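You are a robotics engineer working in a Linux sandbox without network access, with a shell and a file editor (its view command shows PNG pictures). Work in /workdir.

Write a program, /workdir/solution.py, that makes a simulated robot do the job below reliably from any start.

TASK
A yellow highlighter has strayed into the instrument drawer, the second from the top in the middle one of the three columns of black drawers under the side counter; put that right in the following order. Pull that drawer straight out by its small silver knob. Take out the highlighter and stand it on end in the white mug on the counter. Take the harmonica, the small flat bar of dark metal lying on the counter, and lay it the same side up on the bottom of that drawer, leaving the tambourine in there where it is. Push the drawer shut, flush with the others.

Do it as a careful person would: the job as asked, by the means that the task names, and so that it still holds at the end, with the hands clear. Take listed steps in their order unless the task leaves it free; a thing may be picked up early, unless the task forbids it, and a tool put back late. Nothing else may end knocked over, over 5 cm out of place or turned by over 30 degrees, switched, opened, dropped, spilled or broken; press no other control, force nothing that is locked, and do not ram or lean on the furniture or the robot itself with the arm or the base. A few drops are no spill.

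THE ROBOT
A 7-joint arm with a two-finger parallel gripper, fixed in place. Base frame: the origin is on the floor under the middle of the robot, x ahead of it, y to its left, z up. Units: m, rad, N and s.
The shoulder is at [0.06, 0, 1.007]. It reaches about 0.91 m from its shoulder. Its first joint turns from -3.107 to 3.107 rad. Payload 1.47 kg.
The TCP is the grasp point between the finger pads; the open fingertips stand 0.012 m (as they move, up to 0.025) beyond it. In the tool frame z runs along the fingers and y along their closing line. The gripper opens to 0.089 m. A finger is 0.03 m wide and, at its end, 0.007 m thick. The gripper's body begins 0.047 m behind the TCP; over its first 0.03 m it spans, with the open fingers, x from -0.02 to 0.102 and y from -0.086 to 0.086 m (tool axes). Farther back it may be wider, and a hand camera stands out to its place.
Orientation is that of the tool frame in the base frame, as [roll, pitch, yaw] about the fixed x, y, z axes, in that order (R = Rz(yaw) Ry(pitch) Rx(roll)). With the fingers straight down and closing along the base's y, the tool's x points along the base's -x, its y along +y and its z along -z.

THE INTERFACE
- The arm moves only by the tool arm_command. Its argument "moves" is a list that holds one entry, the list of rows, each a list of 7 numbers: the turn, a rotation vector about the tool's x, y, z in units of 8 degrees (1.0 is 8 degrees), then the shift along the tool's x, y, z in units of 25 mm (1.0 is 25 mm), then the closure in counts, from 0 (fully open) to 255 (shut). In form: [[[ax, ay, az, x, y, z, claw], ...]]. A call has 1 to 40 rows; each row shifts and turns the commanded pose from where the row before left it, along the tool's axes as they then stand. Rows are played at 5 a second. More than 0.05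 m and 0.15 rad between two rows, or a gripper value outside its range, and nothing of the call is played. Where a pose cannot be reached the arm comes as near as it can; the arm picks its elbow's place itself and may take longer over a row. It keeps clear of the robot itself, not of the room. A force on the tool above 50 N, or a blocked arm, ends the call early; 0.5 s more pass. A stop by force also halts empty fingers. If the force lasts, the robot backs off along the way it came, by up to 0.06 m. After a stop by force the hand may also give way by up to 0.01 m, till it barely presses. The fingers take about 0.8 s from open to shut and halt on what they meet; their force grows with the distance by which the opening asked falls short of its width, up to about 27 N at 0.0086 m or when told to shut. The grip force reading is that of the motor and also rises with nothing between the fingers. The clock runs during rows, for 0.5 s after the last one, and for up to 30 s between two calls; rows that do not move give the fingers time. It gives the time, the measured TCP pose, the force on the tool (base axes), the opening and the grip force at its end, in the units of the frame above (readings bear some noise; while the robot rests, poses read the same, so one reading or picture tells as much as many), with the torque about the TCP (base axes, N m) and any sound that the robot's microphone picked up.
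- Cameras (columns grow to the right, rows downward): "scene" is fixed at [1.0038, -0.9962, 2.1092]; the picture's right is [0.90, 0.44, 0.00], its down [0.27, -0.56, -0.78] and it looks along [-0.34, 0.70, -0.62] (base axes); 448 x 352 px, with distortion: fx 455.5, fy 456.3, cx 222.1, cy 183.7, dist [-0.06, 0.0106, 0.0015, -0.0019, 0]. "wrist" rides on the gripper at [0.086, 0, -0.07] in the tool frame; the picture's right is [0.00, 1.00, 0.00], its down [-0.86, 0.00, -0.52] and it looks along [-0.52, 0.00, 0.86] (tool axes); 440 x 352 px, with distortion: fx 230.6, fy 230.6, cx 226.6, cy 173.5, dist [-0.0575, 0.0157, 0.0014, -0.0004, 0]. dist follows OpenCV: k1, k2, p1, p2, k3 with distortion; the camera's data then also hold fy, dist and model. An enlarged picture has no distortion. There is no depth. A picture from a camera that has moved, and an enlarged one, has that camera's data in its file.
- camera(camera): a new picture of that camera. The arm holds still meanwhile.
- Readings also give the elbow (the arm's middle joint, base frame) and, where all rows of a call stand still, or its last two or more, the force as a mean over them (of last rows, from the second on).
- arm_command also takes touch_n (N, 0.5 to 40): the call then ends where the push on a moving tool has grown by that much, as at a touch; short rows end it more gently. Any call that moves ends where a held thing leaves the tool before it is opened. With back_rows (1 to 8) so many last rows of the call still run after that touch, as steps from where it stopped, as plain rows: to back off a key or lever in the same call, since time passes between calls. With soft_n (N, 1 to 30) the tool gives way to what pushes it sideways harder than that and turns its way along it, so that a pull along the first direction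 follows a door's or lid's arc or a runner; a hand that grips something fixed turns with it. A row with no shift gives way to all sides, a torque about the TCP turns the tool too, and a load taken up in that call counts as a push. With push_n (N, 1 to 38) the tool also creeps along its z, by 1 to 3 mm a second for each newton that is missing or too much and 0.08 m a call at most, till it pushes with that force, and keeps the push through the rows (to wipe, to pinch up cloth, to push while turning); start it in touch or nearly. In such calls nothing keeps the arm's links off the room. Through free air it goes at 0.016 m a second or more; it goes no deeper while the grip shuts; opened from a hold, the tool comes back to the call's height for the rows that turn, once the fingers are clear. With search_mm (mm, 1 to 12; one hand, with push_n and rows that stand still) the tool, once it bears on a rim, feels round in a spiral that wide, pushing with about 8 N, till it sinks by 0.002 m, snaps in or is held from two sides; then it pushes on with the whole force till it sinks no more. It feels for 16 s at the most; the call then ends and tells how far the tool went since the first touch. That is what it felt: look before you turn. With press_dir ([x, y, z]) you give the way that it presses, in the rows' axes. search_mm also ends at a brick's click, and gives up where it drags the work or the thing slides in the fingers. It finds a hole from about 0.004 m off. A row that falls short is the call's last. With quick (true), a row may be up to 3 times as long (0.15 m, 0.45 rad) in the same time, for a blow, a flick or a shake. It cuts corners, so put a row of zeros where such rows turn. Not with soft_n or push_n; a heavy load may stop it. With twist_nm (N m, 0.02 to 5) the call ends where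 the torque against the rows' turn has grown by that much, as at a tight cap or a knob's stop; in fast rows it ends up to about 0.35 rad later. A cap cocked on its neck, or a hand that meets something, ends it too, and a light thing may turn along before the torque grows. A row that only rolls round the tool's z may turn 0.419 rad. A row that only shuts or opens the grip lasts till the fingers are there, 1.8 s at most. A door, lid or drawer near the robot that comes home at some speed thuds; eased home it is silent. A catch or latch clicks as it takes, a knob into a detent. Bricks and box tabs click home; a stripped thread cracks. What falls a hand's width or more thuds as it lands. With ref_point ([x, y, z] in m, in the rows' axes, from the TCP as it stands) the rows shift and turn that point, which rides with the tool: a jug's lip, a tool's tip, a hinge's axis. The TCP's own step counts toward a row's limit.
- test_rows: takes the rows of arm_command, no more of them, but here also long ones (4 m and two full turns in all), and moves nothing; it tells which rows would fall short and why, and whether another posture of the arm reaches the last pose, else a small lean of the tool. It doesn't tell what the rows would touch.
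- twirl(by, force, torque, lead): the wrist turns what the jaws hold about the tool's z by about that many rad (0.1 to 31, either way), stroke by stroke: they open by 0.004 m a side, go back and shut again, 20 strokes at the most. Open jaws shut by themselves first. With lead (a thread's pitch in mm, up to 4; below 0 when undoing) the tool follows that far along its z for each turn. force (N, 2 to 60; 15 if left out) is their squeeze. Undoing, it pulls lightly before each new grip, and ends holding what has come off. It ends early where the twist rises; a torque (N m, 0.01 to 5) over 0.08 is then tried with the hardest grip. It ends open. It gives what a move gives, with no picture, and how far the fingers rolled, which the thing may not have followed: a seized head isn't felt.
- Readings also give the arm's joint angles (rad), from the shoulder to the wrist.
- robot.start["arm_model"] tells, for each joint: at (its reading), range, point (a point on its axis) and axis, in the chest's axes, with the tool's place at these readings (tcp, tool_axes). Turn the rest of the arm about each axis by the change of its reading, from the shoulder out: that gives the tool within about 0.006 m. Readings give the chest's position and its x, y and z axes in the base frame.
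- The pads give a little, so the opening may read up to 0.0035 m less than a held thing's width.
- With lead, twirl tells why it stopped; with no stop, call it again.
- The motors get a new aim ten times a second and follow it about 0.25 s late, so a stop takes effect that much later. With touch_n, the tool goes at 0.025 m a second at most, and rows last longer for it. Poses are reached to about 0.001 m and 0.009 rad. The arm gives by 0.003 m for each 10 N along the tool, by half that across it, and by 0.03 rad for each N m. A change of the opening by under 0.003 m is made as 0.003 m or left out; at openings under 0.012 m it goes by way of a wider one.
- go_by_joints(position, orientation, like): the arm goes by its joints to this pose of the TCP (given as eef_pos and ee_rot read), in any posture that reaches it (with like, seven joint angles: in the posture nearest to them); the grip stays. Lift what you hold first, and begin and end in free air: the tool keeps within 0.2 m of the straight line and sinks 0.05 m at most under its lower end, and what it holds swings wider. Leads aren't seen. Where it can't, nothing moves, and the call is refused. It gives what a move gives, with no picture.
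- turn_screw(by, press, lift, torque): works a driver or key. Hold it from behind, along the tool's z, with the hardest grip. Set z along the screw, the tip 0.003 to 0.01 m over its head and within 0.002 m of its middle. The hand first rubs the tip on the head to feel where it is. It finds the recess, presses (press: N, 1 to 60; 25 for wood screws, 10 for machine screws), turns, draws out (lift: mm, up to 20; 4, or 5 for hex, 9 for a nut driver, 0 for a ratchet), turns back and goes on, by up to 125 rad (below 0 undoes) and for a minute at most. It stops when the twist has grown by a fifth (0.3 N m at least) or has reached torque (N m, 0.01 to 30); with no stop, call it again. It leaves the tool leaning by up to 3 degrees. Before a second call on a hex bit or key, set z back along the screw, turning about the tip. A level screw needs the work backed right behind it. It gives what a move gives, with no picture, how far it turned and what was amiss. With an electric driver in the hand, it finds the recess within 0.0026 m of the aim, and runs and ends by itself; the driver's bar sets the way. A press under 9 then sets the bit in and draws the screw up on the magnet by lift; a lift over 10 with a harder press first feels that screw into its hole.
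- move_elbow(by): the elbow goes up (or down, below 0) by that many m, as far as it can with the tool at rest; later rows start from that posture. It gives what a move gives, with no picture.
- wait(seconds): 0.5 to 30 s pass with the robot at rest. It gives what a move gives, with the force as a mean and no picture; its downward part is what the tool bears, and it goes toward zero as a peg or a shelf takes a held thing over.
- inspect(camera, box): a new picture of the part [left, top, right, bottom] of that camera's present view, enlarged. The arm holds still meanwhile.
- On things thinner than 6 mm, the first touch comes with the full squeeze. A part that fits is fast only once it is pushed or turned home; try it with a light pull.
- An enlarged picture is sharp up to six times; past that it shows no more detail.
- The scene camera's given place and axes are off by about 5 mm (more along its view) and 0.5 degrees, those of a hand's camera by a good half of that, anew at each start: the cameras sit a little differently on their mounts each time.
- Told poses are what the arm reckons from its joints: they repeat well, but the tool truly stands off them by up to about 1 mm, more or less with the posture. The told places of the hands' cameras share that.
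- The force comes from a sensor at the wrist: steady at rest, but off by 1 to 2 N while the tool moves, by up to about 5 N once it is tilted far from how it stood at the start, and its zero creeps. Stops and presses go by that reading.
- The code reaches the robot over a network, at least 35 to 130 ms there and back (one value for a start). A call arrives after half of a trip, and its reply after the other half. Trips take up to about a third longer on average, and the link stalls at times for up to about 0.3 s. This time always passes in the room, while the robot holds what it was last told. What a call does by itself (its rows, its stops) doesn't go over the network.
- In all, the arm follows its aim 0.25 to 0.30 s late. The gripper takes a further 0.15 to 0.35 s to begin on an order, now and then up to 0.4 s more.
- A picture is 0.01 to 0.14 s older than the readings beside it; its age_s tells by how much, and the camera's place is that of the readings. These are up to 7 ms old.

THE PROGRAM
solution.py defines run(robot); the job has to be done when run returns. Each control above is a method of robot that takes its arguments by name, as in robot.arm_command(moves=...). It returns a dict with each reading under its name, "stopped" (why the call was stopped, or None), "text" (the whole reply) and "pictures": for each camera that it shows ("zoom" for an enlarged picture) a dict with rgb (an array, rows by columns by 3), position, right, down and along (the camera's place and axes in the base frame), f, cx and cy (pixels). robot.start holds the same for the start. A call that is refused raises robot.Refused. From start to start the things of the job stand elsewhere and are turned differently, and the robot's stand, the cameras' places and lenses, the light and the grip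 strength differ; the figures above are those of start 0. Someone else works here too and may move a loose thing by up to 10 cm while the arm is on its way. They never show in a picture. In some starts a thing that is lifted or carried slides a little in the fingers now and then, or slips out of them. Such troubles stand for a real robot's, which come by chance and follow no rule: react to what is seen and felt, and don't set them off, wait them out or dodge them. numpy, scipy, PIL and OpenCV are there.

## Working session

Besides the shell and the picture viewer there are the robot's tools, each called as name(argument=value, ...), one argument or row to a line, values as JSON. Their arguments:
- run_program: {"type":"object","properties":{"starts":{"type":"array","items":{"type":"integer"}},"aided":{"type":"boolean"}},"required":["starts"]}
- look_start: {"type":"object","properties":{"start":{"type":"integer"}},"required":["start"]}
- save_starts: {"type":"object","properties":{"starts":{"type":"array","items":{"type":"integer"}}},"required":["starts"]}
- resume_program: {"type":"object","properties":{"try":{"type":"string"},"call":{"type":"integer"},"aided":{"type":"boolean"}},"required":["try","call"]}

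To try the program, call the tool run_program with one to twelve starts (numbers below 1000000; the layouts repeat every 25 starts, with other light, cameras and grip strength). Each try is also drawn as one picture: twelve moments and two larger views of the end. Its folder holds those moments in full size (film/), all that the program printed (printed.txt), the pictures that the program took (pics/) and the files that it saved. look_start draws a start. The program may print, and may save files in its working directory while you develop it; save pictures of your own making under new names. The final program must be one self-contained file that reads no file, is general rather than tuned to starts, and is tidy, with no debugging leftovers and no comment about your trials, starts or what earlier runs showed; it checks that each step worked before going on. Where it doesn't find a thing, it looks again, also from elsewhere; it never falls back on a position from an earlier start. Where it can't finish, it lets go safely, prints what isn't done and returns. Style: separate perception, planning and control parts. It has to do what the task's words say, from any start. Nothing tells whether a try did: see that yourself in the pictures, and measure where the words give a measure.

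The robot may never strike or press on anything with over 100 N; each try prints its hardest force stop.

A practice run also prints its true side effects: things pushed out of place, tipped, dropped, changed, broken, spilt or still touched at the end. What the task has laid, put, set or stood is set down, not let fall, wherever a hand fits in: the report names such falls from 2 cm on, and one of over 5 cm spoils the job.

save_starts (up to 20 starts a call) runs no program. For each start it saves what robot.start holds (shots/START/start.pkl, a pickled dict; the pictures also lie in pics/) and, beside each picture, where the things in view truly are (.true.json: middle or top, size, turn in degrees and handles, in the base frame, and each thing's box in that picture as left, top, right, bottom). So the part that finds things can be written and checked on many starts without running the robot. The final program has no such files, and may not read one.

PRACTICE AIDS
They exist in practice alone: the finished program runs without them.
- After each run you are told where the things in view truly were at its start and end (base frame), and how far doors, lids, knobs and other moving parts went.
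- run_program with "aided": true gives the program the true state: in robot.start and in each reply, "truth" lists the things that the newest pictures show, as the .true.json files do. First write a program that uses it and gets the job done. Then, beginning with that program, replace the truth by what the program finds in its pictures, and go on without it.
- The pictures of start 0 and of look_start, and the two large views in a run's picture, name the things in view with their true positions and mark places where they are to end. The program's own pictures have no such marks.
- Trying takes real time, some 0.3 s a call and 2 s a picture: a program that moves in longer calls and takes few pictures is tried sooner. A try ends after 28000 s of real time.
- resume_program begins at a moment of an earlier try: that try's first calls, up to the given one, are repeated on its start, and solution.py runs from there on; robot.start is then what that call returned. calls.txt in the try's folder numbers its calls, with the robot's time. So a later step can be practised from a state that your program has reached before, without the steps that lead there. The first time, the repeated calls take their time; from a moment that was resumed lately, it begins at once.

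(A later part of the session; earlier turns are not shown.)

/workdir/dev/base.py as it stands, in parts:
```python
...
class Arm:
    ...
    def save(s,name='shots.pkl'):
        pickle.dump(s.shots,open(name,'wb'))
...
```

run_program(
  starts=[4100,4101,4102,4103,4104,4105,4106,4107,4108,4109,4110,4111],
)

```text
start 4100: the program ran to its end; ended at 202 s after 89 calls; force stops 0; side effects: none; picture: runs/034_start4100/film.png
truly, at the start (base frame, m): centre second drawer middle [0.745, 0.363, 0.547], slid to 0.0 (shut 0.0, open 0.26); mug middle [0.407, 0.583, 0.927], turned 164.0 degrees; harmonica middle [0.586, 0.458, 0.89], turned 135.0 degrees; lid middle [0.727, 0.28, 1.137], turned -45.0 degrees; water jug middle [0.725, 0.282, 1.01], turned -45.0 degrees
truly, at the end (base frame, m): centre second drawer middle [0.745, 0.363, 0.547], slid to -0.0 (shut 0.0, open 0.26); highlighter middle [0.428, 0.581, 0.955], turned 57.0 degrees; mug middle [0.407, 0.583, 0.927], turned 164.0 degrees; harmonica middle [0.67, 0.422, 0.514], turned -45.0 degrees; water jug middle [0.725, 0.282, 1.01], turned -45.0 degrees; microphone channel fader middle [0.809, 0.124, 0.939], slid to -0.0 (shut 0.0, open 0.056); guitar channel fader middle [0.832, 0.103, 0.939], slid to -0.0 (shut 0.0, open 0.056); keys channel fader middle [0.855, 0.083, 0.939], slid to -0.0 (shut 0.0, open 0.056); lid middle [0.727, 0.28, 1.137], turned -45.0 degrees; computer channel fader middle [0.878, 0.062, 0.939], slid to -0.0 (shut 0.0, open 0.056); microphone pan knob middle [0.872, 0.193, 0.951], turned to 135.0 degrees (shut 0.0, open 270.0); centre first drawer middle [0.746, 0.363, 0.725], slid to 0.0 (shut 0.0, open 0.26); microphone cable middle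 [0.861, 0.232, 1.023]; guitar pan knob middle [0.895, 0.172, 0.951], turned to 135.0 degrees (shut 0.0, open 270.0)
truly, parts that move: centre second drawer slides from 0 (shut) to 260 (open) mm: 0 at the start, 0 to 260 on the way, -0 at the end; microphone channel fader slides from 0 (shut) to 56 (open) mm: -0 at the start, -0 to -0 on the way, -0 at the end; guitar channel fader slides from 0 (shut) to 56 (open) mm: -0 at the start, -0 to -0 on the way, -0 at the end; desk lamp button slides from 0 (shut) to 2 (open) mm: -0 at the start, -0 to -0 on the way, -0 at the end; microphone pan knob turns from 0 (shut) to 270 (open) degrees: 135 at the start, 135 to 135 on the way, 135 at the end; keys channel fader slides from 0 (shut) to 56 (open) mm: -0 at the start, -0 to -0 on the way, -0 at the end; computer channel fader slides from 0 (shut) to 56 (open) mm: -0 at the start, -0 to -0 on the way, -0 at the end; centre first drawer slides from 0 (shut) to 260 (open) mm: 0 at the start, 0 to 0 on the way, 0 at the end
Done: the highlighter stands in the mug, and the harmonica lies in the shut drawer.

start 4101: the program ran to its end; ended at 215 s after 91 calls; force stops 0; side effects: none; picture: runs/034_start4101/film.png
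truly, at the start (base frame, m): centre second drawer middle [0.745, 0.292, 0.547], slid to 0.0 (shut 0.0, open 0.26); mug middle [0.551, 0.54, 0.927], turned 157.0 degrees; harmonica middle [0.558, 0.313, 0.89], turned 53.0 degrees
truly, at the end (base frame, m): centre second drawer middle [0.745, 0.292, 0.547], slid to 0.0 (shut 0.0, open 0.26); highlighter middle [0.57, 0.534, 0.955], turned 41.0 degrees; mug middle [0.551, 0.54, 0.927], turned 157.0 degrees; harmonica middle [0.669, 0.35, 0.514], turned 135.0 degrees; water jug middle [0.725, 0.211, 1.01], turned -45.0 degrees; microphone channel fader middle [0.809, 0.054, 0.939], slid to -0.0 (shut 0.0, open 0.056); guitar channel fader middle [0.832, 0.033, 0.939], slid to -0.0 (shut 0.0, open 0.056); keys channel fader middle [0.855, 0.012, 0.939], slid to -0.0 (shut 0.0, open 0.056); lid middle [0.727, 0.21, 1.137], turned -45.0 degrees; computer channel fader middle [0.878, -0.009, 0.939], slid to -0.0 (shut 0.0, open 0.056); centre first drawer middle [0.746, 0.292, 0.725], slid to 0.0 (shut 0.0, open 0.26)
truly, parts that move: centre second drawer slides from 0 (shut) to 260 (open) mm: 0 at the start, 0 to 260 on the way, 0 at the end; microphone channel fader slides from 0 (shut) to 56 (open) mm: -0 at the start, -0 to -0 on the way, -0 at the end; guitar channel fader slides from 0 (shut) to 56 (open) mm: -0 at the start, -0 to -0 on the way, -0 at the end; keys channel fader slides from 0 (shut) to 56 (open) mm: -0 at the start, -0 to -0 on the way, -0 at the end; computer channel fader slides from 0 (shut) to 56 (open) mm: -0 at the start, -0 to -0 on the way, -0 at the end; aux channel fader slides from 0 (shut) to 56 (open) mm: -0 at the start, -0 to -0 on the way, -0 at the end; effects channel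 fader slides from 0 (shut) to 56 (open) mm: -0 at the start, -0 to -0 on the way, -0 at the end; main fader slides from 0 (shut) to 56 (open) mm: -0 at the start, -0 to -0 on the way, -0 at the end
Done: the highlighter stands in the mug, and the harmonica lies in the shut drawer.

start 4102: the program ran to its end; ended at 233 s after 102 calls; force stops 0; side effects: none; picture: runs/034_start4102/film.png
truly, at the start (base frame, m): centre second drawer middle [0.674, 0.363, 0.547], slid to 0.0 (shut 0.0, open 0.26); mug middle [0.381, 0.599, 0.927], turned -168.0 degrees; harmonica middle [0.563, 0.492, 0.89], turned 17.0 degrees; lid middle [0.656, 0.28, 1.137], turned -45.0 degrees; water jug middle [0.655, 0.282, 1.01], turned -45.0 degrees
truly, at the end (base frame, m): centre second drawer middle [0.674, 0.363, 0.547], slid to -0.0 (shut 0.0, open 0.26); highlighter middle [0.398, 0.603, 0.955], turned 76.0 degrees; mug middle [0.381, 0.599, 0.927], turned -168.0 degrees; harmonica middle [0.608, 0.418, 0.514], turned 135.0 degrees; water jug middle [0.655, 0.282, 1.01], turned -45.0 degrees; microphone channel fader middle [0.738, 0.124, 0.939], slid to -0.0 (shut 0.0, open 0.056); guitar channel fader middle [0.761, 0.103, 0.939], slid to -0.0 (shut 0.0, open 0.056); keys channel fader middle [0.784, 0.083, 0.939], slid to -0.0 (shut 0.0, open 0.056); lid middle [0.656, 0.28, 1.137], turned -45.0 degrees; computer channel fader middle [0.807, 0.062, 0.939], slid to -0.0 (shut 0.0, open 0.056); microphone pan knob middle [0.801, 0.193, 0.951], turned to 135.0 degrees (shut 0.0, open 270.0); centre first drawer middle [0.675, 0.363, 0.725], slid to 0.0 (shut 0.0, open 0.26); microphone cable middle [0.79, 0.232, 1.023]; guitar pan knob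 middle [0.824, 0.172, 0.951], turned to 135.0 degrees (shut 0.0, open 270.0); aux channel fader middle [0.83, 0.041, 0.939], slid to -0.0 (shut 0.0, open 0.056)
truly, parts that move: centre second drawer slides from 0 (shut) to 260 (open) mm: 0 at the start, 0 to 260 on the way, -0 at the end; microphone channel fader slides from 0 (shut) to 56 (open) mm: -0 at the start, -0 to -0 on the way, -0 at the end; guitar channel fader slides from 0 (shut) to 56 (open) mm: -0 at the start, -0 to -0 on the way, -0 at the end; keys channel fader slides from 0 (shut) to 56 (open) mm: -0 at the start, -0 to -0 on the way, -0 at the end; computer channel fader slides from 0 (shut) to 56 (open) mm: -0 at the start, -0 to -0 on the way, -0 at the end; microphone pan knob turns from 0 (shut) to 270 (open) degrees: 135 at the start, 135 to 135 on the way, 135 at the end; centre first drawer slides from 0 (shut) to 260 (open) mm: 0 at the start, 0 to 0 on the way, 0 at the end; microphone send knob turns from 0 (shut) to 270 (open) degrees: 135 at the start, 135 to 135 on the way, 135 at the end
Done: the highlighter stands in the mug, and the harmonica lies in the shut drawer.

start 4103: the program ran to its end; ended at 213 s after 97 calls; force stops 0; side effects: none; picture: runs/034_start4103/film.png
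truly, at the start (base frame, m): centre second drawer middle [0.71, 0.327, 0.547], slid to 0.0 (shut 0.0, open 0.26); mug middle [0.609, 0.556, 0.927], turned 44.0 degrees; harmonica middle [0.481, 0.565, 0.89], turned 5.0 degrees; lid middle [0.691, 0.245, 1.137], turned -45.0 degrees
truly, at the end (base frame, m): centre second drawer middle [0.71, 0.327, 0.547], slid to -0.0 (shut 0.0, open 0.26); highlighter middle [0.599, 0.549, 0.955], turned 61.0 degrees; mug middle [0.609, 0.556, 0.927], turned 44.0 degrees; harmonica middle [0.647, 0.355, 0.514], turned -134.0 degrees; water jug middle [0.69, 0.246, 1.01], turned -45.0 degrees; microphone channel fader middle [0.774, 0.089, 0.939], slid to -0.0 (shut 0.0, open 0.056); guitar channel fader middle [0.797, 0.068, 0.939], slid to -0.0 (shut 0.0, open 0.056); keys channel fader middle [0.819, 0.047, 0.939], slid to -0.0 (shut 0.0, open 0.056); lid middle [0.691, 0.245, 1.137], turned -45.0 degrees; computer channel fader middle [0.842, 0.026, 0.939], slid to -0.0 (shut 0.0, open 0.056); centre first drawer middle [0.71, 0.328, 0.725], slid to 0.0 (shut 0.0, open 0.26); microphone cable middle [0.825, 0.197, 1.023]; aux channel fader middle [0.865, 0.005, 0.939], slid to -0.0 (shut 0.0, open 0.056)
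truly, parts that move: centre second drawer slides from 0 (shut) to 260 (open) mm: 0 at the start, 0 to 260 on the way, -0 at the end; microphone channel fader slides from 0 (shut) to 56 (open) mm: -0 at the start, -0 to -0 on the way, -0 at the end; guitar channel fader slides from 0 (shut) to 56 (open) mm: -0 at the start, -0 to -0 on the way, -0 at the end; keys channel fader slides from 0 (shut) to 56 (open) mm: -0 at the start, -0 to -0 on the way, -0 at the end; computer channel fader slides from 0 (shut) to 56 (open) mm: -0 at the start, -0 to -0 on the way, -0 at the end; aux channel fader slides from 0 (shut) to 56 (open) mm: -0 at the start, -0 to -0 on the way, -0 at the end; guitar send knob turns from 0 (shut) to 270 (open) degrees: 135 at the start, 135 to 135 on the way, 135 at the end; microphone bass knob turns from 0 (shut) to 270 (open) degrees: 135 at the start, 135 to 135 on the way, 135 at the end
Done: the highlighter stands in the mug, and the harmonica lies in the shut drawer.

start 4104: the program ran to its end; ended at 278 s after 112 calls; force stops 0; side effects: harmonica tipped; harmonica was dropped, not set down; picture: runs/034_start4104/film.png
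truly, at the start (base frame, m): centre second drawer middle [0.674, 0.292, 0.547], slid to 0.0 (shut 0.0, open 0.26); mug middle [0.398, 0.521, 0.927], turned -96.0 degrees; harmonica middle [0.53, 0.395, 0.89], turned -103.0 degrees; lid middle [0.656, 0.21, 1.137], turned -45.0 degrees; water jug middle [0.655, 0.211, 1.01], turned -45.0 degrees
truly, at the end (base frame, m): centre second drawer middle [0.491, 0.108, 0.547], slid to 0.26 (shut 0.0, open 0.26); centre second drawer top [0.529, 0.147, 0.504], turned -45.0 degrees; tambourine middle [0.594, 0.127, 0.528], turned -45.0 degrees; centre first drawer middle [0.675, 0.292, 0.725], slid to 0.0 (shut 0.0, open 0.26); water jug middle [0.655, 0.211, 1.01], turned -45.0 degrees; microphone channel fader middle [0.738, 0.054, 0.939], slid to -0.0 (shut 0.0, open 0.056); pick jar middle [0.801, 0.243, 0.905], turned -45.0 degrees; guitar channel fader middle [0.761, 0.033, 0.939], slid to -0.0 (shut 0.0, open 0.056); corner first drawer middle [0.396, 0.572, 0.725], slid to 0.0 (shut 0.0, open 0.26); lid middle [0.801, 0.243, 0.927], turned -45.0 degrees; centre third drawer middle [0.674, 0.292, 0.369], slid to 0.0 (shut 0.0, open 0.26); keys channel fader middle [0.784, 0.012, 0.939], slid to -0.0 (shut 0.0, open 0.056); corner second drawer middle [0.395, 0.571, 0.547], slid to 0.0 (shut 0.0, open 0.26); microphone send knob middle [0.822, 0.145, 0.957], turned to 135.0 degrees (shut 0.0, open 270.0)
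truly, parts that move: centre second drawer slides from 0 (shut) to 260 (open) mm: 0 at the start, 0 to 260 on the way, 260 at the end; keys channel fader slides from 0 (shut) to 56 (open) mm: -0 at the start, -0 to -0 on the way, -0 at the end; guitar channel fader slides from 0 (shut) to 56 (open) mm: -0 at the start, -0 to -0 on the way, -0 at the end; computer channel fader slides from 0 (shut) to 56 (open) mm: -0 at the start, -0 to -0 on the way, -0 at the end; microphone channel fader slides from 0 (shut) to 56 (open) mm: -0 at the start, -0 to -0 on the way, -0 at the end; aux channel fader slides from 0 (shut) to 56 (open) mm: -0 at the start, -0 to -0 on the way, -0 at the end; effects channel fader slides from 0 (shut) to 56 (open) mm: -0 at the start, -0 to -0 on the way, -0 at the end; main fader slides from 0 (shut) to 56 (open) mm: -0 at the start, -0 to -0 on the way, -0 at the end
Trying again: the harmonica slipped from the fingers.
Stopped, as the harmonica is nowhere to be seen. Not done: lay the harmonica in the drawer; push the drawer shut.

start 4105: the program ran to its end; ended at 217 s after 92 calls; force stops 0; side effects: none; picture: runs/034_start4105/film.png
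truly, at the start (base frame, m): centre second drawer middle [0.71, 0.327, 0.547], slid to 0.0 (shut 0.0, open 0.26); mug middle [0.595, 0.469, 0.927], turned 157.0 degrees; harmonica middle [0.421, 0.438, 0.89], turned 176.0 degrees
truly, at the end (base frame, m): centre second drawer middle [0.71, 0.327, 0.547], slid to -0.0 (shut 0.0, open 0.26); highlighter middle [0.615, 0.464, 0.955], turned 59.0 degrees; mug middle [0.595, 0.469, 0.927], turned 157.0 degrees; harmonica middle [0.64, 0.381, 0.514], turned 45.0 degrees; water jug middle [0.69, 0.246, 1.01], turned -45.0 degrees; microphone channel fader middle [0.774, 0.089, 0.939], slid to -0.0 (shut 0.0, open 0.056); guitar channel fader middle [0.797, 0.068, 0.939], slid to -0.0 (shut 0.0, open 0.056); keys channel fader middle [0.819, 0.047, 0.939], slid to -0.0 (shut 0.0, open 0.056); lid middle [0.692, 0.245, 1.137], turned -45.0 degrees; computer channel fader middle [0.842, 0.026, 0.939], slid to -0.0 (shut 0.0, open 0.056); centre first drawer middle [0.711, 0.328, 0.725], slid to 0.0 (shut 0.0, open 0.26); microphone cable middle [0.825, 0.197, 1.023]
truly, parts that move: centre second drawer slides from 0 (shut) to 260 (open) mm: 0 at the start, 0 to 260 on the way, -0 at the end; microphone channel fader slides from 0 (shut) to 56 (open) mm: -0 at the start, -0 to -0 on the way, -0 at the end; guitar channel fader slides from 0 (shut) to 56 (open) mm: -0 at the start, -0 to -0 on the way, -0 at the end; keys channel fader slides from 0 (shut) to 56 (open) mm: -0 at the start, -0 to -0 on the way, -0 at the end; centre first drawer slides from 0 (shut) to 260 (open) mm: 0 at the start, 0 to 0 on the way, 0 at the end; computer channel fader slides from 0 (shut) to 56 (open) mm: -0 at the start,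 -0 to -0 on the way, -0 at the end; aux channel fader slides from 0 (shut) to 56 (open) mm: -0 at the start, -0 to -0 on the way, -0 at the end; guitar send knob turns from 0 (shut) to 270 (open) degrees: 135 at the start, 135 to 135 on the way, 135 at the end
Done: the highlighter stands in the mug, and the harmonica lies in the shut drawer.

start 4106: the program ran to its end; ended at 251 s after 97 calls; force stops 0; side effects: none; picture: runs/034_start4106/film.png
truly, at the start (base frame, m): centre second drawer middle [0.71, 0.327, 0.547], slid to 0.0 (shut 0.0, open 0.26); mug middle [0.585, 0.467, 0.927], turned 178.0 degrees; harmonica middle [0.523, 0.641, 0.89], turned 15.0 degrees; lid middle [0.692, 0.245, 1.137], turned -45.0 degrees
truly, at the end (base frame, m): centre second drawer middle [0.71, 0.327, 0.547], slid to -0.0 (shut 0.0, open 0.26); highlighter middle [0.604, 0.467, 0.955], turned 77.0 degrees; mug middle [0.585, 0.467, 0.927], turned 178.0 degrees; harmonica middle [0.65, 0.41, 0.514], turned 135.0 degrees; water jug middle [0.69, 0.246, 1.01], turned -45.0 degrees; microphone channel fader middle [0.774, 0.089, 0.939], slid to -0.0 (shut 0.0, open 0.056); guitar channel fader middle [0.797, 0.068, 0.939], slid to -0.0 (shut 0.0, open 0.056); keys channel fader middle [0.819, 0.047, 0.939], slid to -0.0 (shut 0.0, open 0.056); lid middle [0.692, 0.245, 1.137], turned -45.0 degrees; computer channel fader middle [0.842, 0.026, 0.939], slid to -0.0 (shut 0.0, open 0.056); centre first drawer middle [0.711, 0.328, 0.725], slid to 0.0 (shut 0.0, open 0.26); microphone cable middle [0.825, 0.197, 1.023]
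truly, parts that move: centre second drawer slides from 0 (shut) to 260 (open) mm: 0 at the start, 0 to 260 on the way, -0 at the end; microphone channel fader slides from 0 (shut) to 56 (open) mm: -0 at the start, -0 to -0 on the way, -0 at the end; guitar channel fader slides from 0 (shut) to 56 (open) mm: -0 at the start, -0 to -0 on the way, -0 at the end; keys channel fader slides from 0 (shut) to 56 (open) mm: -0 at the start, -0 to -0 on the way, -0 at the end; computer channel fader slides from 0 (shut) to 56 (open) mm: -0 at the start, -0 to -0 on the way, -0 at the end; centre first drawer slides from 0 (shut) to 260 (open) mm: 0 at the start, 0 to 0 on the way, 0 at the end; desk lamp button slides from 0 (shut) to 2 (open) mm: -0 at the start, -0 to -0 on the way, -0 at the end; corner first drawer slides from 0 (shut) to 260 (open) mm: 0 at the start, 0 to 0 on the way, 0 at the end
Done: the highlighter stands in the mug, and the harmonica lies in the shut drawer.

start 4107: the program ran to its end; ended at 250 s after 103 calls; force stops 0; side effects: none; picture: runs/034_start4107/film.png
truly, at the start (base frame, m): centre second drawer middle [0.733, -0.221, 0.547], slid to 0.0 (shut 0.0, open 0.26); mug middle [0.839, 0.049, 0.927], turned -24.0 degrees; harmonica middle [0.835, -0.074, 0.89], turned -170.0 degrees
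truly, at the end (base frame, m): centre second drawer middle [0.733, -0.221, 0.547], slid to 0.0 (shut 0.0, open 0.26); highlighter middle [0.824, 0.055, 0.955], turned 31.0 degrees; mug middle [0.839, 0.049, 0.927], turned -24.0 degrees; harmonica middle [0.737, -0.131, 0.514], turned -90.0 degrees; water jug middle [0.662, -0.264, 1.01], turned -90.0 degrees; microphone channel fader middle [0.61, -0.434, 0.939], slid to -0.0 (shut 0.0, open 0.056); guitar channel fader middle [0.611, -0.465, 0.939], slid to -0.0 (shut 0.0, open 0.056); keys channel fader middle [0.612, -0.496, 0.939], slid to -0.0 (shut 0.0, open 0.056); lid middle [0.662, -0.266, 1.137], turned -90.0 degrees; computer channel fader middle [0.614, -0.527, 0.939], slid to -0.0 (shut 0.0, open 0.056); centre first drawer middle [0.734, -0.221, 0.725], slid to 0.0 (shut 0.0, open 0.26); microphone cable middle [0.723, -0.395, 1.023]
truly, parts that move: centre second drawer slides from 0 (shut) to 260 (open) mm: 0 at the start, 0 to 260 on the way, 0 at the end; microphone channel fader slides from 0 (shut) to 56 (open) mm: -0 at the start, -0 to -0 on the way, -0 at the end; guitar channel fader slides from 0 (shut) to 56 (open) mm: -0 at the start, -0 to -0 on the way, -0 at the end; keys channel fader slides from 0 (shut) to 56 (open) mm: -0 at the start, -0 to -0 on the way, -0 at the end; centre first drawer slides from 0 (shut) to 260 (open) mm: 0 at the start, 0 to 0 on the way, 0 at the end; microphone pan knob turns from 0 (shut) to 270 (open) degrees: 135 at the start, 135 to 135 on the way, 135 at the end; computer channel fader slides from 0 (shut) to 56 (open) mm: -0 at the start, -0 to -0 on the way, -0 at the end; guitar pan knob turns from 0 (shut) to 270 (open) degrees: 135 at the start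, 135 to 135 on the way, 135 at the end
Done: the highlighter stands in the mug, and the harmonica lies in the shut drawer.

start 4108: the program ran to its end; ended at 210 s after 94 calls; force stops 0; side effects: none; picture: runs/034_start4108/film.png
truly, at the start (base frame, m): centre second drawer middle [0.639, 0.327, 0.547], slid to 0.0 (shut 0.0, open 0.26); mug middle [0.494, 0.389, 0.927], turned -155.0 degrees; harmonica middle [0.488, 0.584, 0.89], turned -12.0 degrees; lid middle [0.621, 0.245, 1.137], turned -45.0 degrees
truly, at the end (base frame, m): centre second drawer middle [0.639, 0.327, 0.547], slid to -0.0 (shut 0.0, open 0.26); highlighter middle [0.516, 0.395, 0.955], turned -6.0 degrees; mug middle [0.494, 0.389, 0.927], turned -155.0 degrees; harmonica middle [0.623, 0.437, 0.514], turned 45.0 degrees; water jug middle [0.619, 0.246, 1.01], turned -45.0 degrees; microphone channel fader middle [0.703, 0.089, 0.939], slid to -0.0 (shut 0.0, open 0.056); guitar channel fader middle [0.726, 0.068, 0.939], slid to -0.0 (shut 0.0, open 0.056); lid middle [0.621, 0.245, 1.137], turned -45.0 degrees; keys channel fader middle [0.749, 0.047, 0.939], slid to -0.0 (shut 0.0, open 0.056); centre first drawer middle [0.64, 0.328, 0.725], slid to 0.0 (shut 0.0, open 0.26); computer channel fader middle [0.772, 0.026, 0.939], slid to -0.0 (shut 0.0, open 0.056); microphone cable middle [0.755, 0.197, 1.023]; guitar pan knob middle [0.789, 0.137, 0.951], turned to 135.0 degrees (shut 0.0, open 270.0); microphone send knob middle [0.786, 0.18, 0.957], turned to 135.0 degrees (shut 0.0, open 270.0); pick jar middle [0.766, 0.278, 0.905], turned -45.0 degrees; aux channel fader middle [0.794, 0.005, 0.939], slid to -0.0 (shut 0.0, open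 0.056)
truly, parts that move: centre second drawer slides from 0 (shut) to 260 (open) mm: 0 at the start, 0 to 260 on the way, -0 at the end; microphone channel fader slides from 0 (shut) to 56 (open) mm: -0 at the start, -0 to -0 on the way, -0 at the end; guitar channel fader slides from 0 (shut) to 56 (open) mm: -0 at the start, -0 to -0 on the way, -0 at the end; keys channel fader slides from 0 (shut) to 56 (open) mm: -0 at the start, -0 to -0 on the way, -0 at the end; centre first drawer slides from 0 (shut) to 260 (open) mm: 0 at the start, 0 to 0 on the way, 0 at the end; computer channel fader slides from 0 (shut) to 56 (open) mm: -0 at the start, -0 to -0 on the way, -0 at the end; microphone send knob turns from 0 (shut) to 270 (open) degrees: 135 at the start, 135 to 135 on the way, 135 at the end; aux channel fader slides from 0 (shut) to 56 (open) mm: -0 at the start, -0 to -0 on the way, -0 at the end
Done: the highlighter stands in the mug, and the harmonica lies in the shut drawer.

start 4109: the program ran to its end; ended at 220 s after 94 calls; force stops 0; side effects: none; picture: runs/034_start4109/film.png
truly, at the start (base frame, m): centre second drawer middle [0.71, 0.327, 0.547], slid to 0.0 (shut 0.0, open 0.26); mug middle [0.458, 0.419, 0.927], turned -120.0 degrees; harmonica middle [0.608, 0.474, 0.89], turned 38.0 degrees
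truly, at the end (base frame, m): centre second drawer middle [0.71, 0.327, 0.547], slid to 0.0 (shut 0.0, open 0.26); highlighter middle [0.466, 0.433, 0.955], turned 125.0 degrees; mug middle [0.458, 0.419, 0.927], turned -120.0 degrees; harmonica middle [0.651, 0.413, 0.514], turned 136.0 degrees; water jug middle [0.69, 0.246, 1.01], turned -45.0 degrees; microphone channel fader middle [0.774, 0.089, 0.939], slid to -0.0 (shut 0.0, open 0.056); guitar channel fader middle [0.797, 0.068, 0.939], slid to -0.0 (shut 0.0, open 0.056); keys channel fader middle [0.819, 0.047, 0.939], slid to -0.0 (shut 0.0, open 0.056); lid middle [0.691, 0.245, 1.137], turned -45.0 degrees; computer channel fader middle [0.842, 0.026, 0.939], slid to -0.0 (shut 0.0, open 0.056); centre first drawer middle [0.71, 0.328, 0.725], slid to 0.0 (shut 0.0, open 0.26); microphone cable middle [0.825, 0.197, 1.023]
truly, parts that move: centre second drawer slides from 0 (shut) to 260 (open) mm: 0 at the start, 0 to 260 on the way, 0 at the end; microphone channel fader slides from 0 (shut) to 56 (open) mm: -0 at the start, -0 to -0 on the way, -0 at the end; guitar channel fader slides from 0 (shut) to 56 (open) mm: -0 at the start, -0 to -0 on the way, -0 at the end; centre first drawer slides from 0 (shut) to 260 (open) mm: 0 at the start, 0 to 0 on the way, 0 at the end; keys channel fader slides from 0 (shut) to 56 (open) mm: -0 at the start, -0 to -0 on the way, -0 at the end; computer channel fader slides from 0 (shut) to 56 (open) mm: -0 at the start, -0 to -0 on the way, -0 at the end; desk lamp button slides from 0 (shut) to 2 (open) mm: -0 at the start, -0 to -0 on the way, -0 at the end; corner first drawer slides from 0 (shut) to 260 (open) mm: 0 at the start, 0 to 0 on the way,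 0 at the end
Done: the highlighter stands in the mug, and the harmonica lies in the shut drawer.

start 4110: the program ran to its end; ended at 277 s after 124 calls; force stops 0; side effects: none; picture: runs/034_start4110/film.png
truly, at the start (base frame, m): centre second drawer middle [0.674, 0.363, 0.547], slid to 0.0 (shut 0.0, open 0.26); mug middle [0.526, 0.538, 0.927], turned -58.0 degrees; harmonica middle [0.374, 0.602, 0.89], turned -45.0 degrees; lid middle [0.656, 0.28, 1.137], turned -45.0 degrees; water jug middle [0.655, 0.282, 1.01], turned -45.0 degrees
truly, at the end (base frame, m): centre second drawer middle [0.674, 0.363, 0.547], slid to 0.0 (shut 0.0, open 0.26); highlighter middle [0.521, 0.555, 0.955], turned 67.0 degrees; mug middle [0.526, 0.538, 0.927], turned -58.0 degrees; harmonica middle [0.615, 0.406, 0.514], turned -135.0 degrees; water jug middle [0.655, 0.282, 1.01], turned -45.0 degrees; microphone channel fader middle [0.738, 0.124, 0.939], slid to -0.0 (shut 0.0, open 0.056); guitar channel fader middle [0.761, 0.103, 0.939], slid to -0.0 (shut 0.0, open 0.056); keys channel fader middle [0.784, 0.083, 0.939], slid to -0.0 (shut 0.0, open 0.056); computer channel fader middle [0.807, 0.062, 0.939], slid to -0.0 (shut 0.0, open 0.056); centre first drawer middle [0.675, 0.363, 0.725], slid to 0.0 (shut 0.0, open 0.26); microphone cable middle [0.79, 0.232, 1.023]
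truly, parts that move: centre second drawer slides from 0 (shut) to 260 (open) mm: 0 at the start, 0 to 260 on the way, 0 at the end; microphone channel fader slides from 0 (shut) to 56 (open) mm: -0 at the start, -0 to -0 on the way, -0 at the end; centre first drawer slides from 0 (shut) to 260 (open) mm: 0 at the start, 0 to 0 on the way, 0 at the end; guitar channel fader slides from 0 (shut) to 56 (open) mm: -0 at the start, -0 to -0 on the way, -0 at the end; microphone pan knob turns from 0 (shut) to 270 (open) degrees: 135 at the start, 135 to 135 on the way, 135 at the end; corner first drawer slides from 0 (shut) to 260 (open) mm: 0 at the start, 0 to 0 on the way, 0 at the end; keys channel fader slides from 0 (shut) to 56 (open) mm: -0 at the start, -0 to -0 on the way, -0 at the end; computer channel fader slides from 0 (shut) to 56 (open) mm: -0 at the start, -0 to -0 on the way, -0 at the end
Trying again: the harmonica slipped from the fingers.
Trying again: the harmonica slipped from the fingers.
Done: the highlighter stands in the mug, and the harmonica lies in the shut drawer.

start 4111: the program ran to its end; ended at 215 s after 90 calls; force stops 0; side effects: none; picture: runs/034_start4111/film.png
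truly, at the start (base frame, m): centre second drawer middle [0.683, -0.321, 0.547], slid to 0.0 (shut 0.0, open 0.26); mug middle [0.602, 0.053, 0.927], turned -176.0 degrees; harmonica middle [0.726, 0.066, 0.89], turned 116.0 degrees; lid middle [0.612, -0.366, 1.137], turned -90.0 degrees; water jug middle [0.612, -0.364, 1.01], turned -90.0 degrees
truly, at the end (base frame, m): centre second drawer middle [0.683, -0.321, 0.547], slid to 0.0 (shut 0.0, open 0.26); highlighter middle [0.622, 0.052, 0.955], turned 2.0 degrees; mug middle [0.602, 0.053, 0.927], turned -176.0 degrees; harmonica middle [0.686, -0.234, 0.514], turned 1.0 degrees; water jug middle [0.612, -0.364, 1.01], turned -90.0 degrees; microphone channel fader middle [0.56, -0.534, 0.939], slid to -0.0 (shut 0.0, open 0.056); guitar channel fader middle [0.561, -0.565, 0.939], slid to -0.0 (shut 0.0, open 0.056); keys channel fader middle [0.563, -0.596, 0.939], slid to -0.0 (shut 0.0, open 0.056); lid middle [0.612, -0.366, 1.137], turned -90.0 degrees; computer channel fader middle [0.564, -0.627, 0.939], slid to -0.0 (shut 0.0, open 0.056); microphone pan knob middle [0.653, -0.53, 0.951], turned to 135.0 degrees (shut 0.0, open 270.0); centre first drawer middle [0.684, -0.321, 0.725], slid to 0.0 (shut 0.0, open 0.26); microphone cable middle [0.673, -0.495, 1.023]
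truly, parts that move: centre second drawer slides from 0 (shut) to 260 (open) mm: 0 at the start, 0 to 260 on the way, 0 at the end; microphone channel fader slides from 0 (shut) to 56 (open) mm: -0 at the start, -0 to -0 on the way, -0 at the end; guitar channel fader slides from 0 (shut) to 56 (open) mm: -0 at the start, -0 to -0 on the way, -0 at the end; keys channel fader slides from 0 (shut) to 56 (open) mm: -0 at the start, -0 to -0 on the way, -0 at the end; computer channel fader slides from 0 (shut) to 56 (open) mm: -0 at the start, -0 to -0 on the way, -0 at the end; microphone pan knob turns from 0 (shut) to 270 (open) degrees: 135 at the start, 135 to 135 on the way, 135 at the end; centre first drawer slides from 0 (shut) to 260 (open) mm: 0 at the start, 0 to 0 on the way, 0 at the end; desk lamp button slides from 0 (shut) to 2 (open) mm: -0 at the start, -0 to -0 on the way, -0 at the end
Done: the highlighter stands in the mug, and the harmonica lies in the shut drawer.
```

View /workdir/runs/034_start4104/film.png

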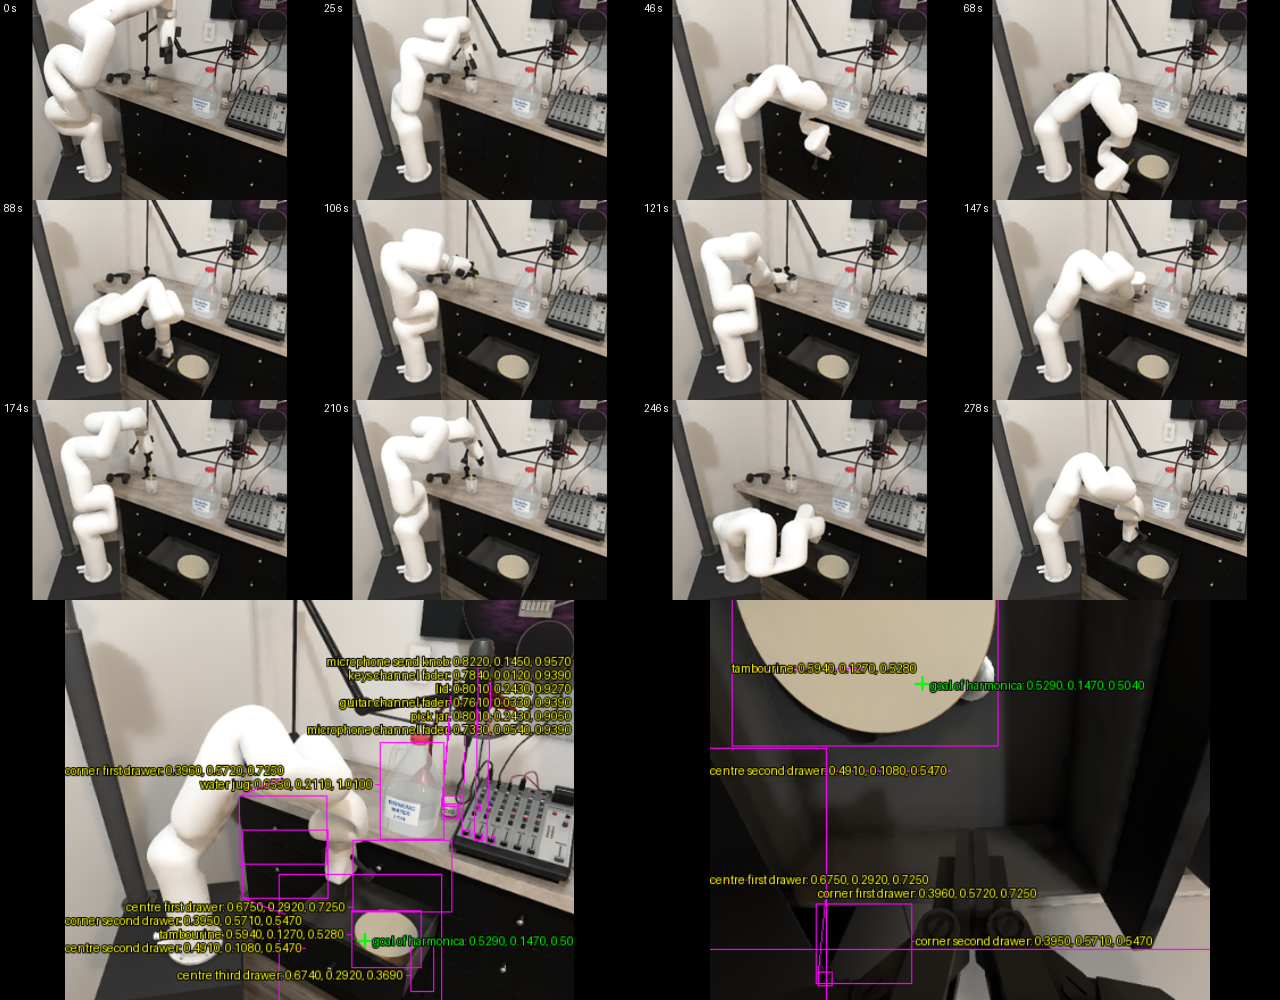

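```bash
cd /workdir; cat runs/034_start4104/calls.txt | sed -n 55,115p | cut -c1-220; ls runs/034_start4104/pics | tail -40; ls runs/034_start4104
```

```text
55 126.3 s arm_command
56 130.3 s arm_command
57 130.4 s camera
58 134.4 s arm_command
59 138.7 s arm_command
60 141.8 s arm_command
61 141.9 s camera
62 143.1 s arm_command
63 147.0 s arm_command
64 149.0 s arm_command
65 151.0 s arm_command
66 154.8 s arm_command
67 156.4 s wait
68 158.1 s arm_command
69 162.9 s arm_command
70 163.0 s camera
71 167.4 s inspect
72 170.0 s arm_command
73 170.1 s camera
74 174.1 s inspect
75 176.7 s arm_command
76 179.0 s arm_command
77 181.8 s arm_command
78 184.0 s arm_command
79 187.1 s arm_command
80 187.2 s camera
81 191.4 s inspect
82 196.3 s arm_command
83 196.4 s camera
84 200.9 s inspect
85 204.7 s arm_command
86 204.8 s camera
87 210.0 s inspect
88 212.2 s arm_command
89 214.2 s arm_command
90 215.3 s arm_command
91 217.3 s arm_command
92 217.4 s camera
93 221.5 s inspect
94 226.0 s arm_command
95 228.7 s arm_command
96 228.8 s camera
97 231.2 s inspect
98 233.6 s arm_command
99 238.7 s arm_command
100 243.5 s arm_command
101 243.6 s camera
102 246.1 s inspect
103 254.7 s arm_command
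104 254.8 s camera
105 258.2 s inspect
106 262.9 s arm_command
107 263.0 s camera
108 265.8 s inspect
109 270.1 s arm_command
110 275.2 s arm_command
111 275.3 s camera
112 278.4 s inspect
095_wrist.json
095_wrist.png
096_zoom.json
096_zoom.png
104_wrist.json
104_wrist.png
105_zoom.json
105_zoom.png
108_wrist.json
108_wrist.png
109_zoom.json
109_zoom.png
111_wrist.json
111_wrist.png
112_zoom.json
112_zoom.png
118_wrist.json
118_wrist.png
119_zoom.json
119_zoom.png
123_wrist.json
123_wrist.png
124_zoom.json
124_zoom.png
129_wrist.json
129_wrist.png
130_zoom.json
130_zoom.png
133_wrist.json
133_wrist.png
134_zoom.json
134_zoom.png
137_wrist.json
137_wrist.png
138_zoom.json
138_zoom.png
141_wrist.json
141_wrist.png
142_zoom.json
142_zoom.png
calls.txt
film
film.png
pics
printed.txt
solution.py
```

```bash
cd /workdir; ls runs/034_start4104/pics | head -60 | tr '\n' ' '; ls runs/034_start4104/film; python3 - <<'E'
from PIL import Image
import glob
fs=sorted(glob.glob('runs/034_start4104/pics/*.png'))
fs=[f for f in fs if int(f.split('/')[-1][:3])>=70]
print(len(fs))
W=4;w,h=400,320
im=Image.new('RGB',(W*w,((len(fs)+W-1)//W)*h))
from PIL import ImageDraw
d=ImageDraw.Draw(im)
for i,f in enumerate(fs):
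    a=Image.open(f).convert('RGB');a.thumbnail((w,h));im.paste(a,((i%W)*w,(i//W)*h));d.text(((i%W)*w+3,(i//W)*h+3),f.split('/')[-1],fill=(255,255,0))
im.crop((0,0,W*w,3*h)).save('pics/m4104a.png')
im.crop((0,3*h,W*w,im.size[1])).save('pics/m4104b.png')
E
```

```text
000_scene.json 000_scene.png 000_wrist.json 000_wrist.png 006_wrist.json 006_wrist.png 009_wrist.json 009_wrist.png 010_zoom.json 010_zoom.png 014_wrist.json 014_wrist.png 015_zoom.json 015_zoom.png 017_wrist.json 017_wrist.png 018_zoom.json 018_zoom.png 026_wrist.json 026_wrist.png 044_wrist.json 044_wrist.png 046_wrist.json 046_wrist.png 047_zoom.json 047_zoom.png 052_wrist.json 052_wrist.png 066_wrist.json 066_wrist.png 075_wrist.json 075_wrist.png 080_wrist.json 080_wrist.png 091_wrist.json 091_wrist.png 093_zoom.json 093_zoom.png 095_wrist.json 095_wrist.png 096_zoom.json 096_zoom.png 104_wrist.json 104_wrist.png 105_zoom.json 105_zoom.png 108_wrist.json 108_wrist.png 109_zoom.json 109_zoom.png 111_wrist.json 111_wrist.png 112_zoom.json 112_zoom.png 118_wrist.json 118_wrist.png 119_zoom.json 119_zoom.png 123_wrist.json 123_wrist.png 00_0s.png
01_25s.png
02_46s.png
03_68s.png
04_88s.png
05_106s.png
06_121s.png
07_147s.png
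08_174s.png
09_210s.png
10_246s.png
11_278s.png
24
```

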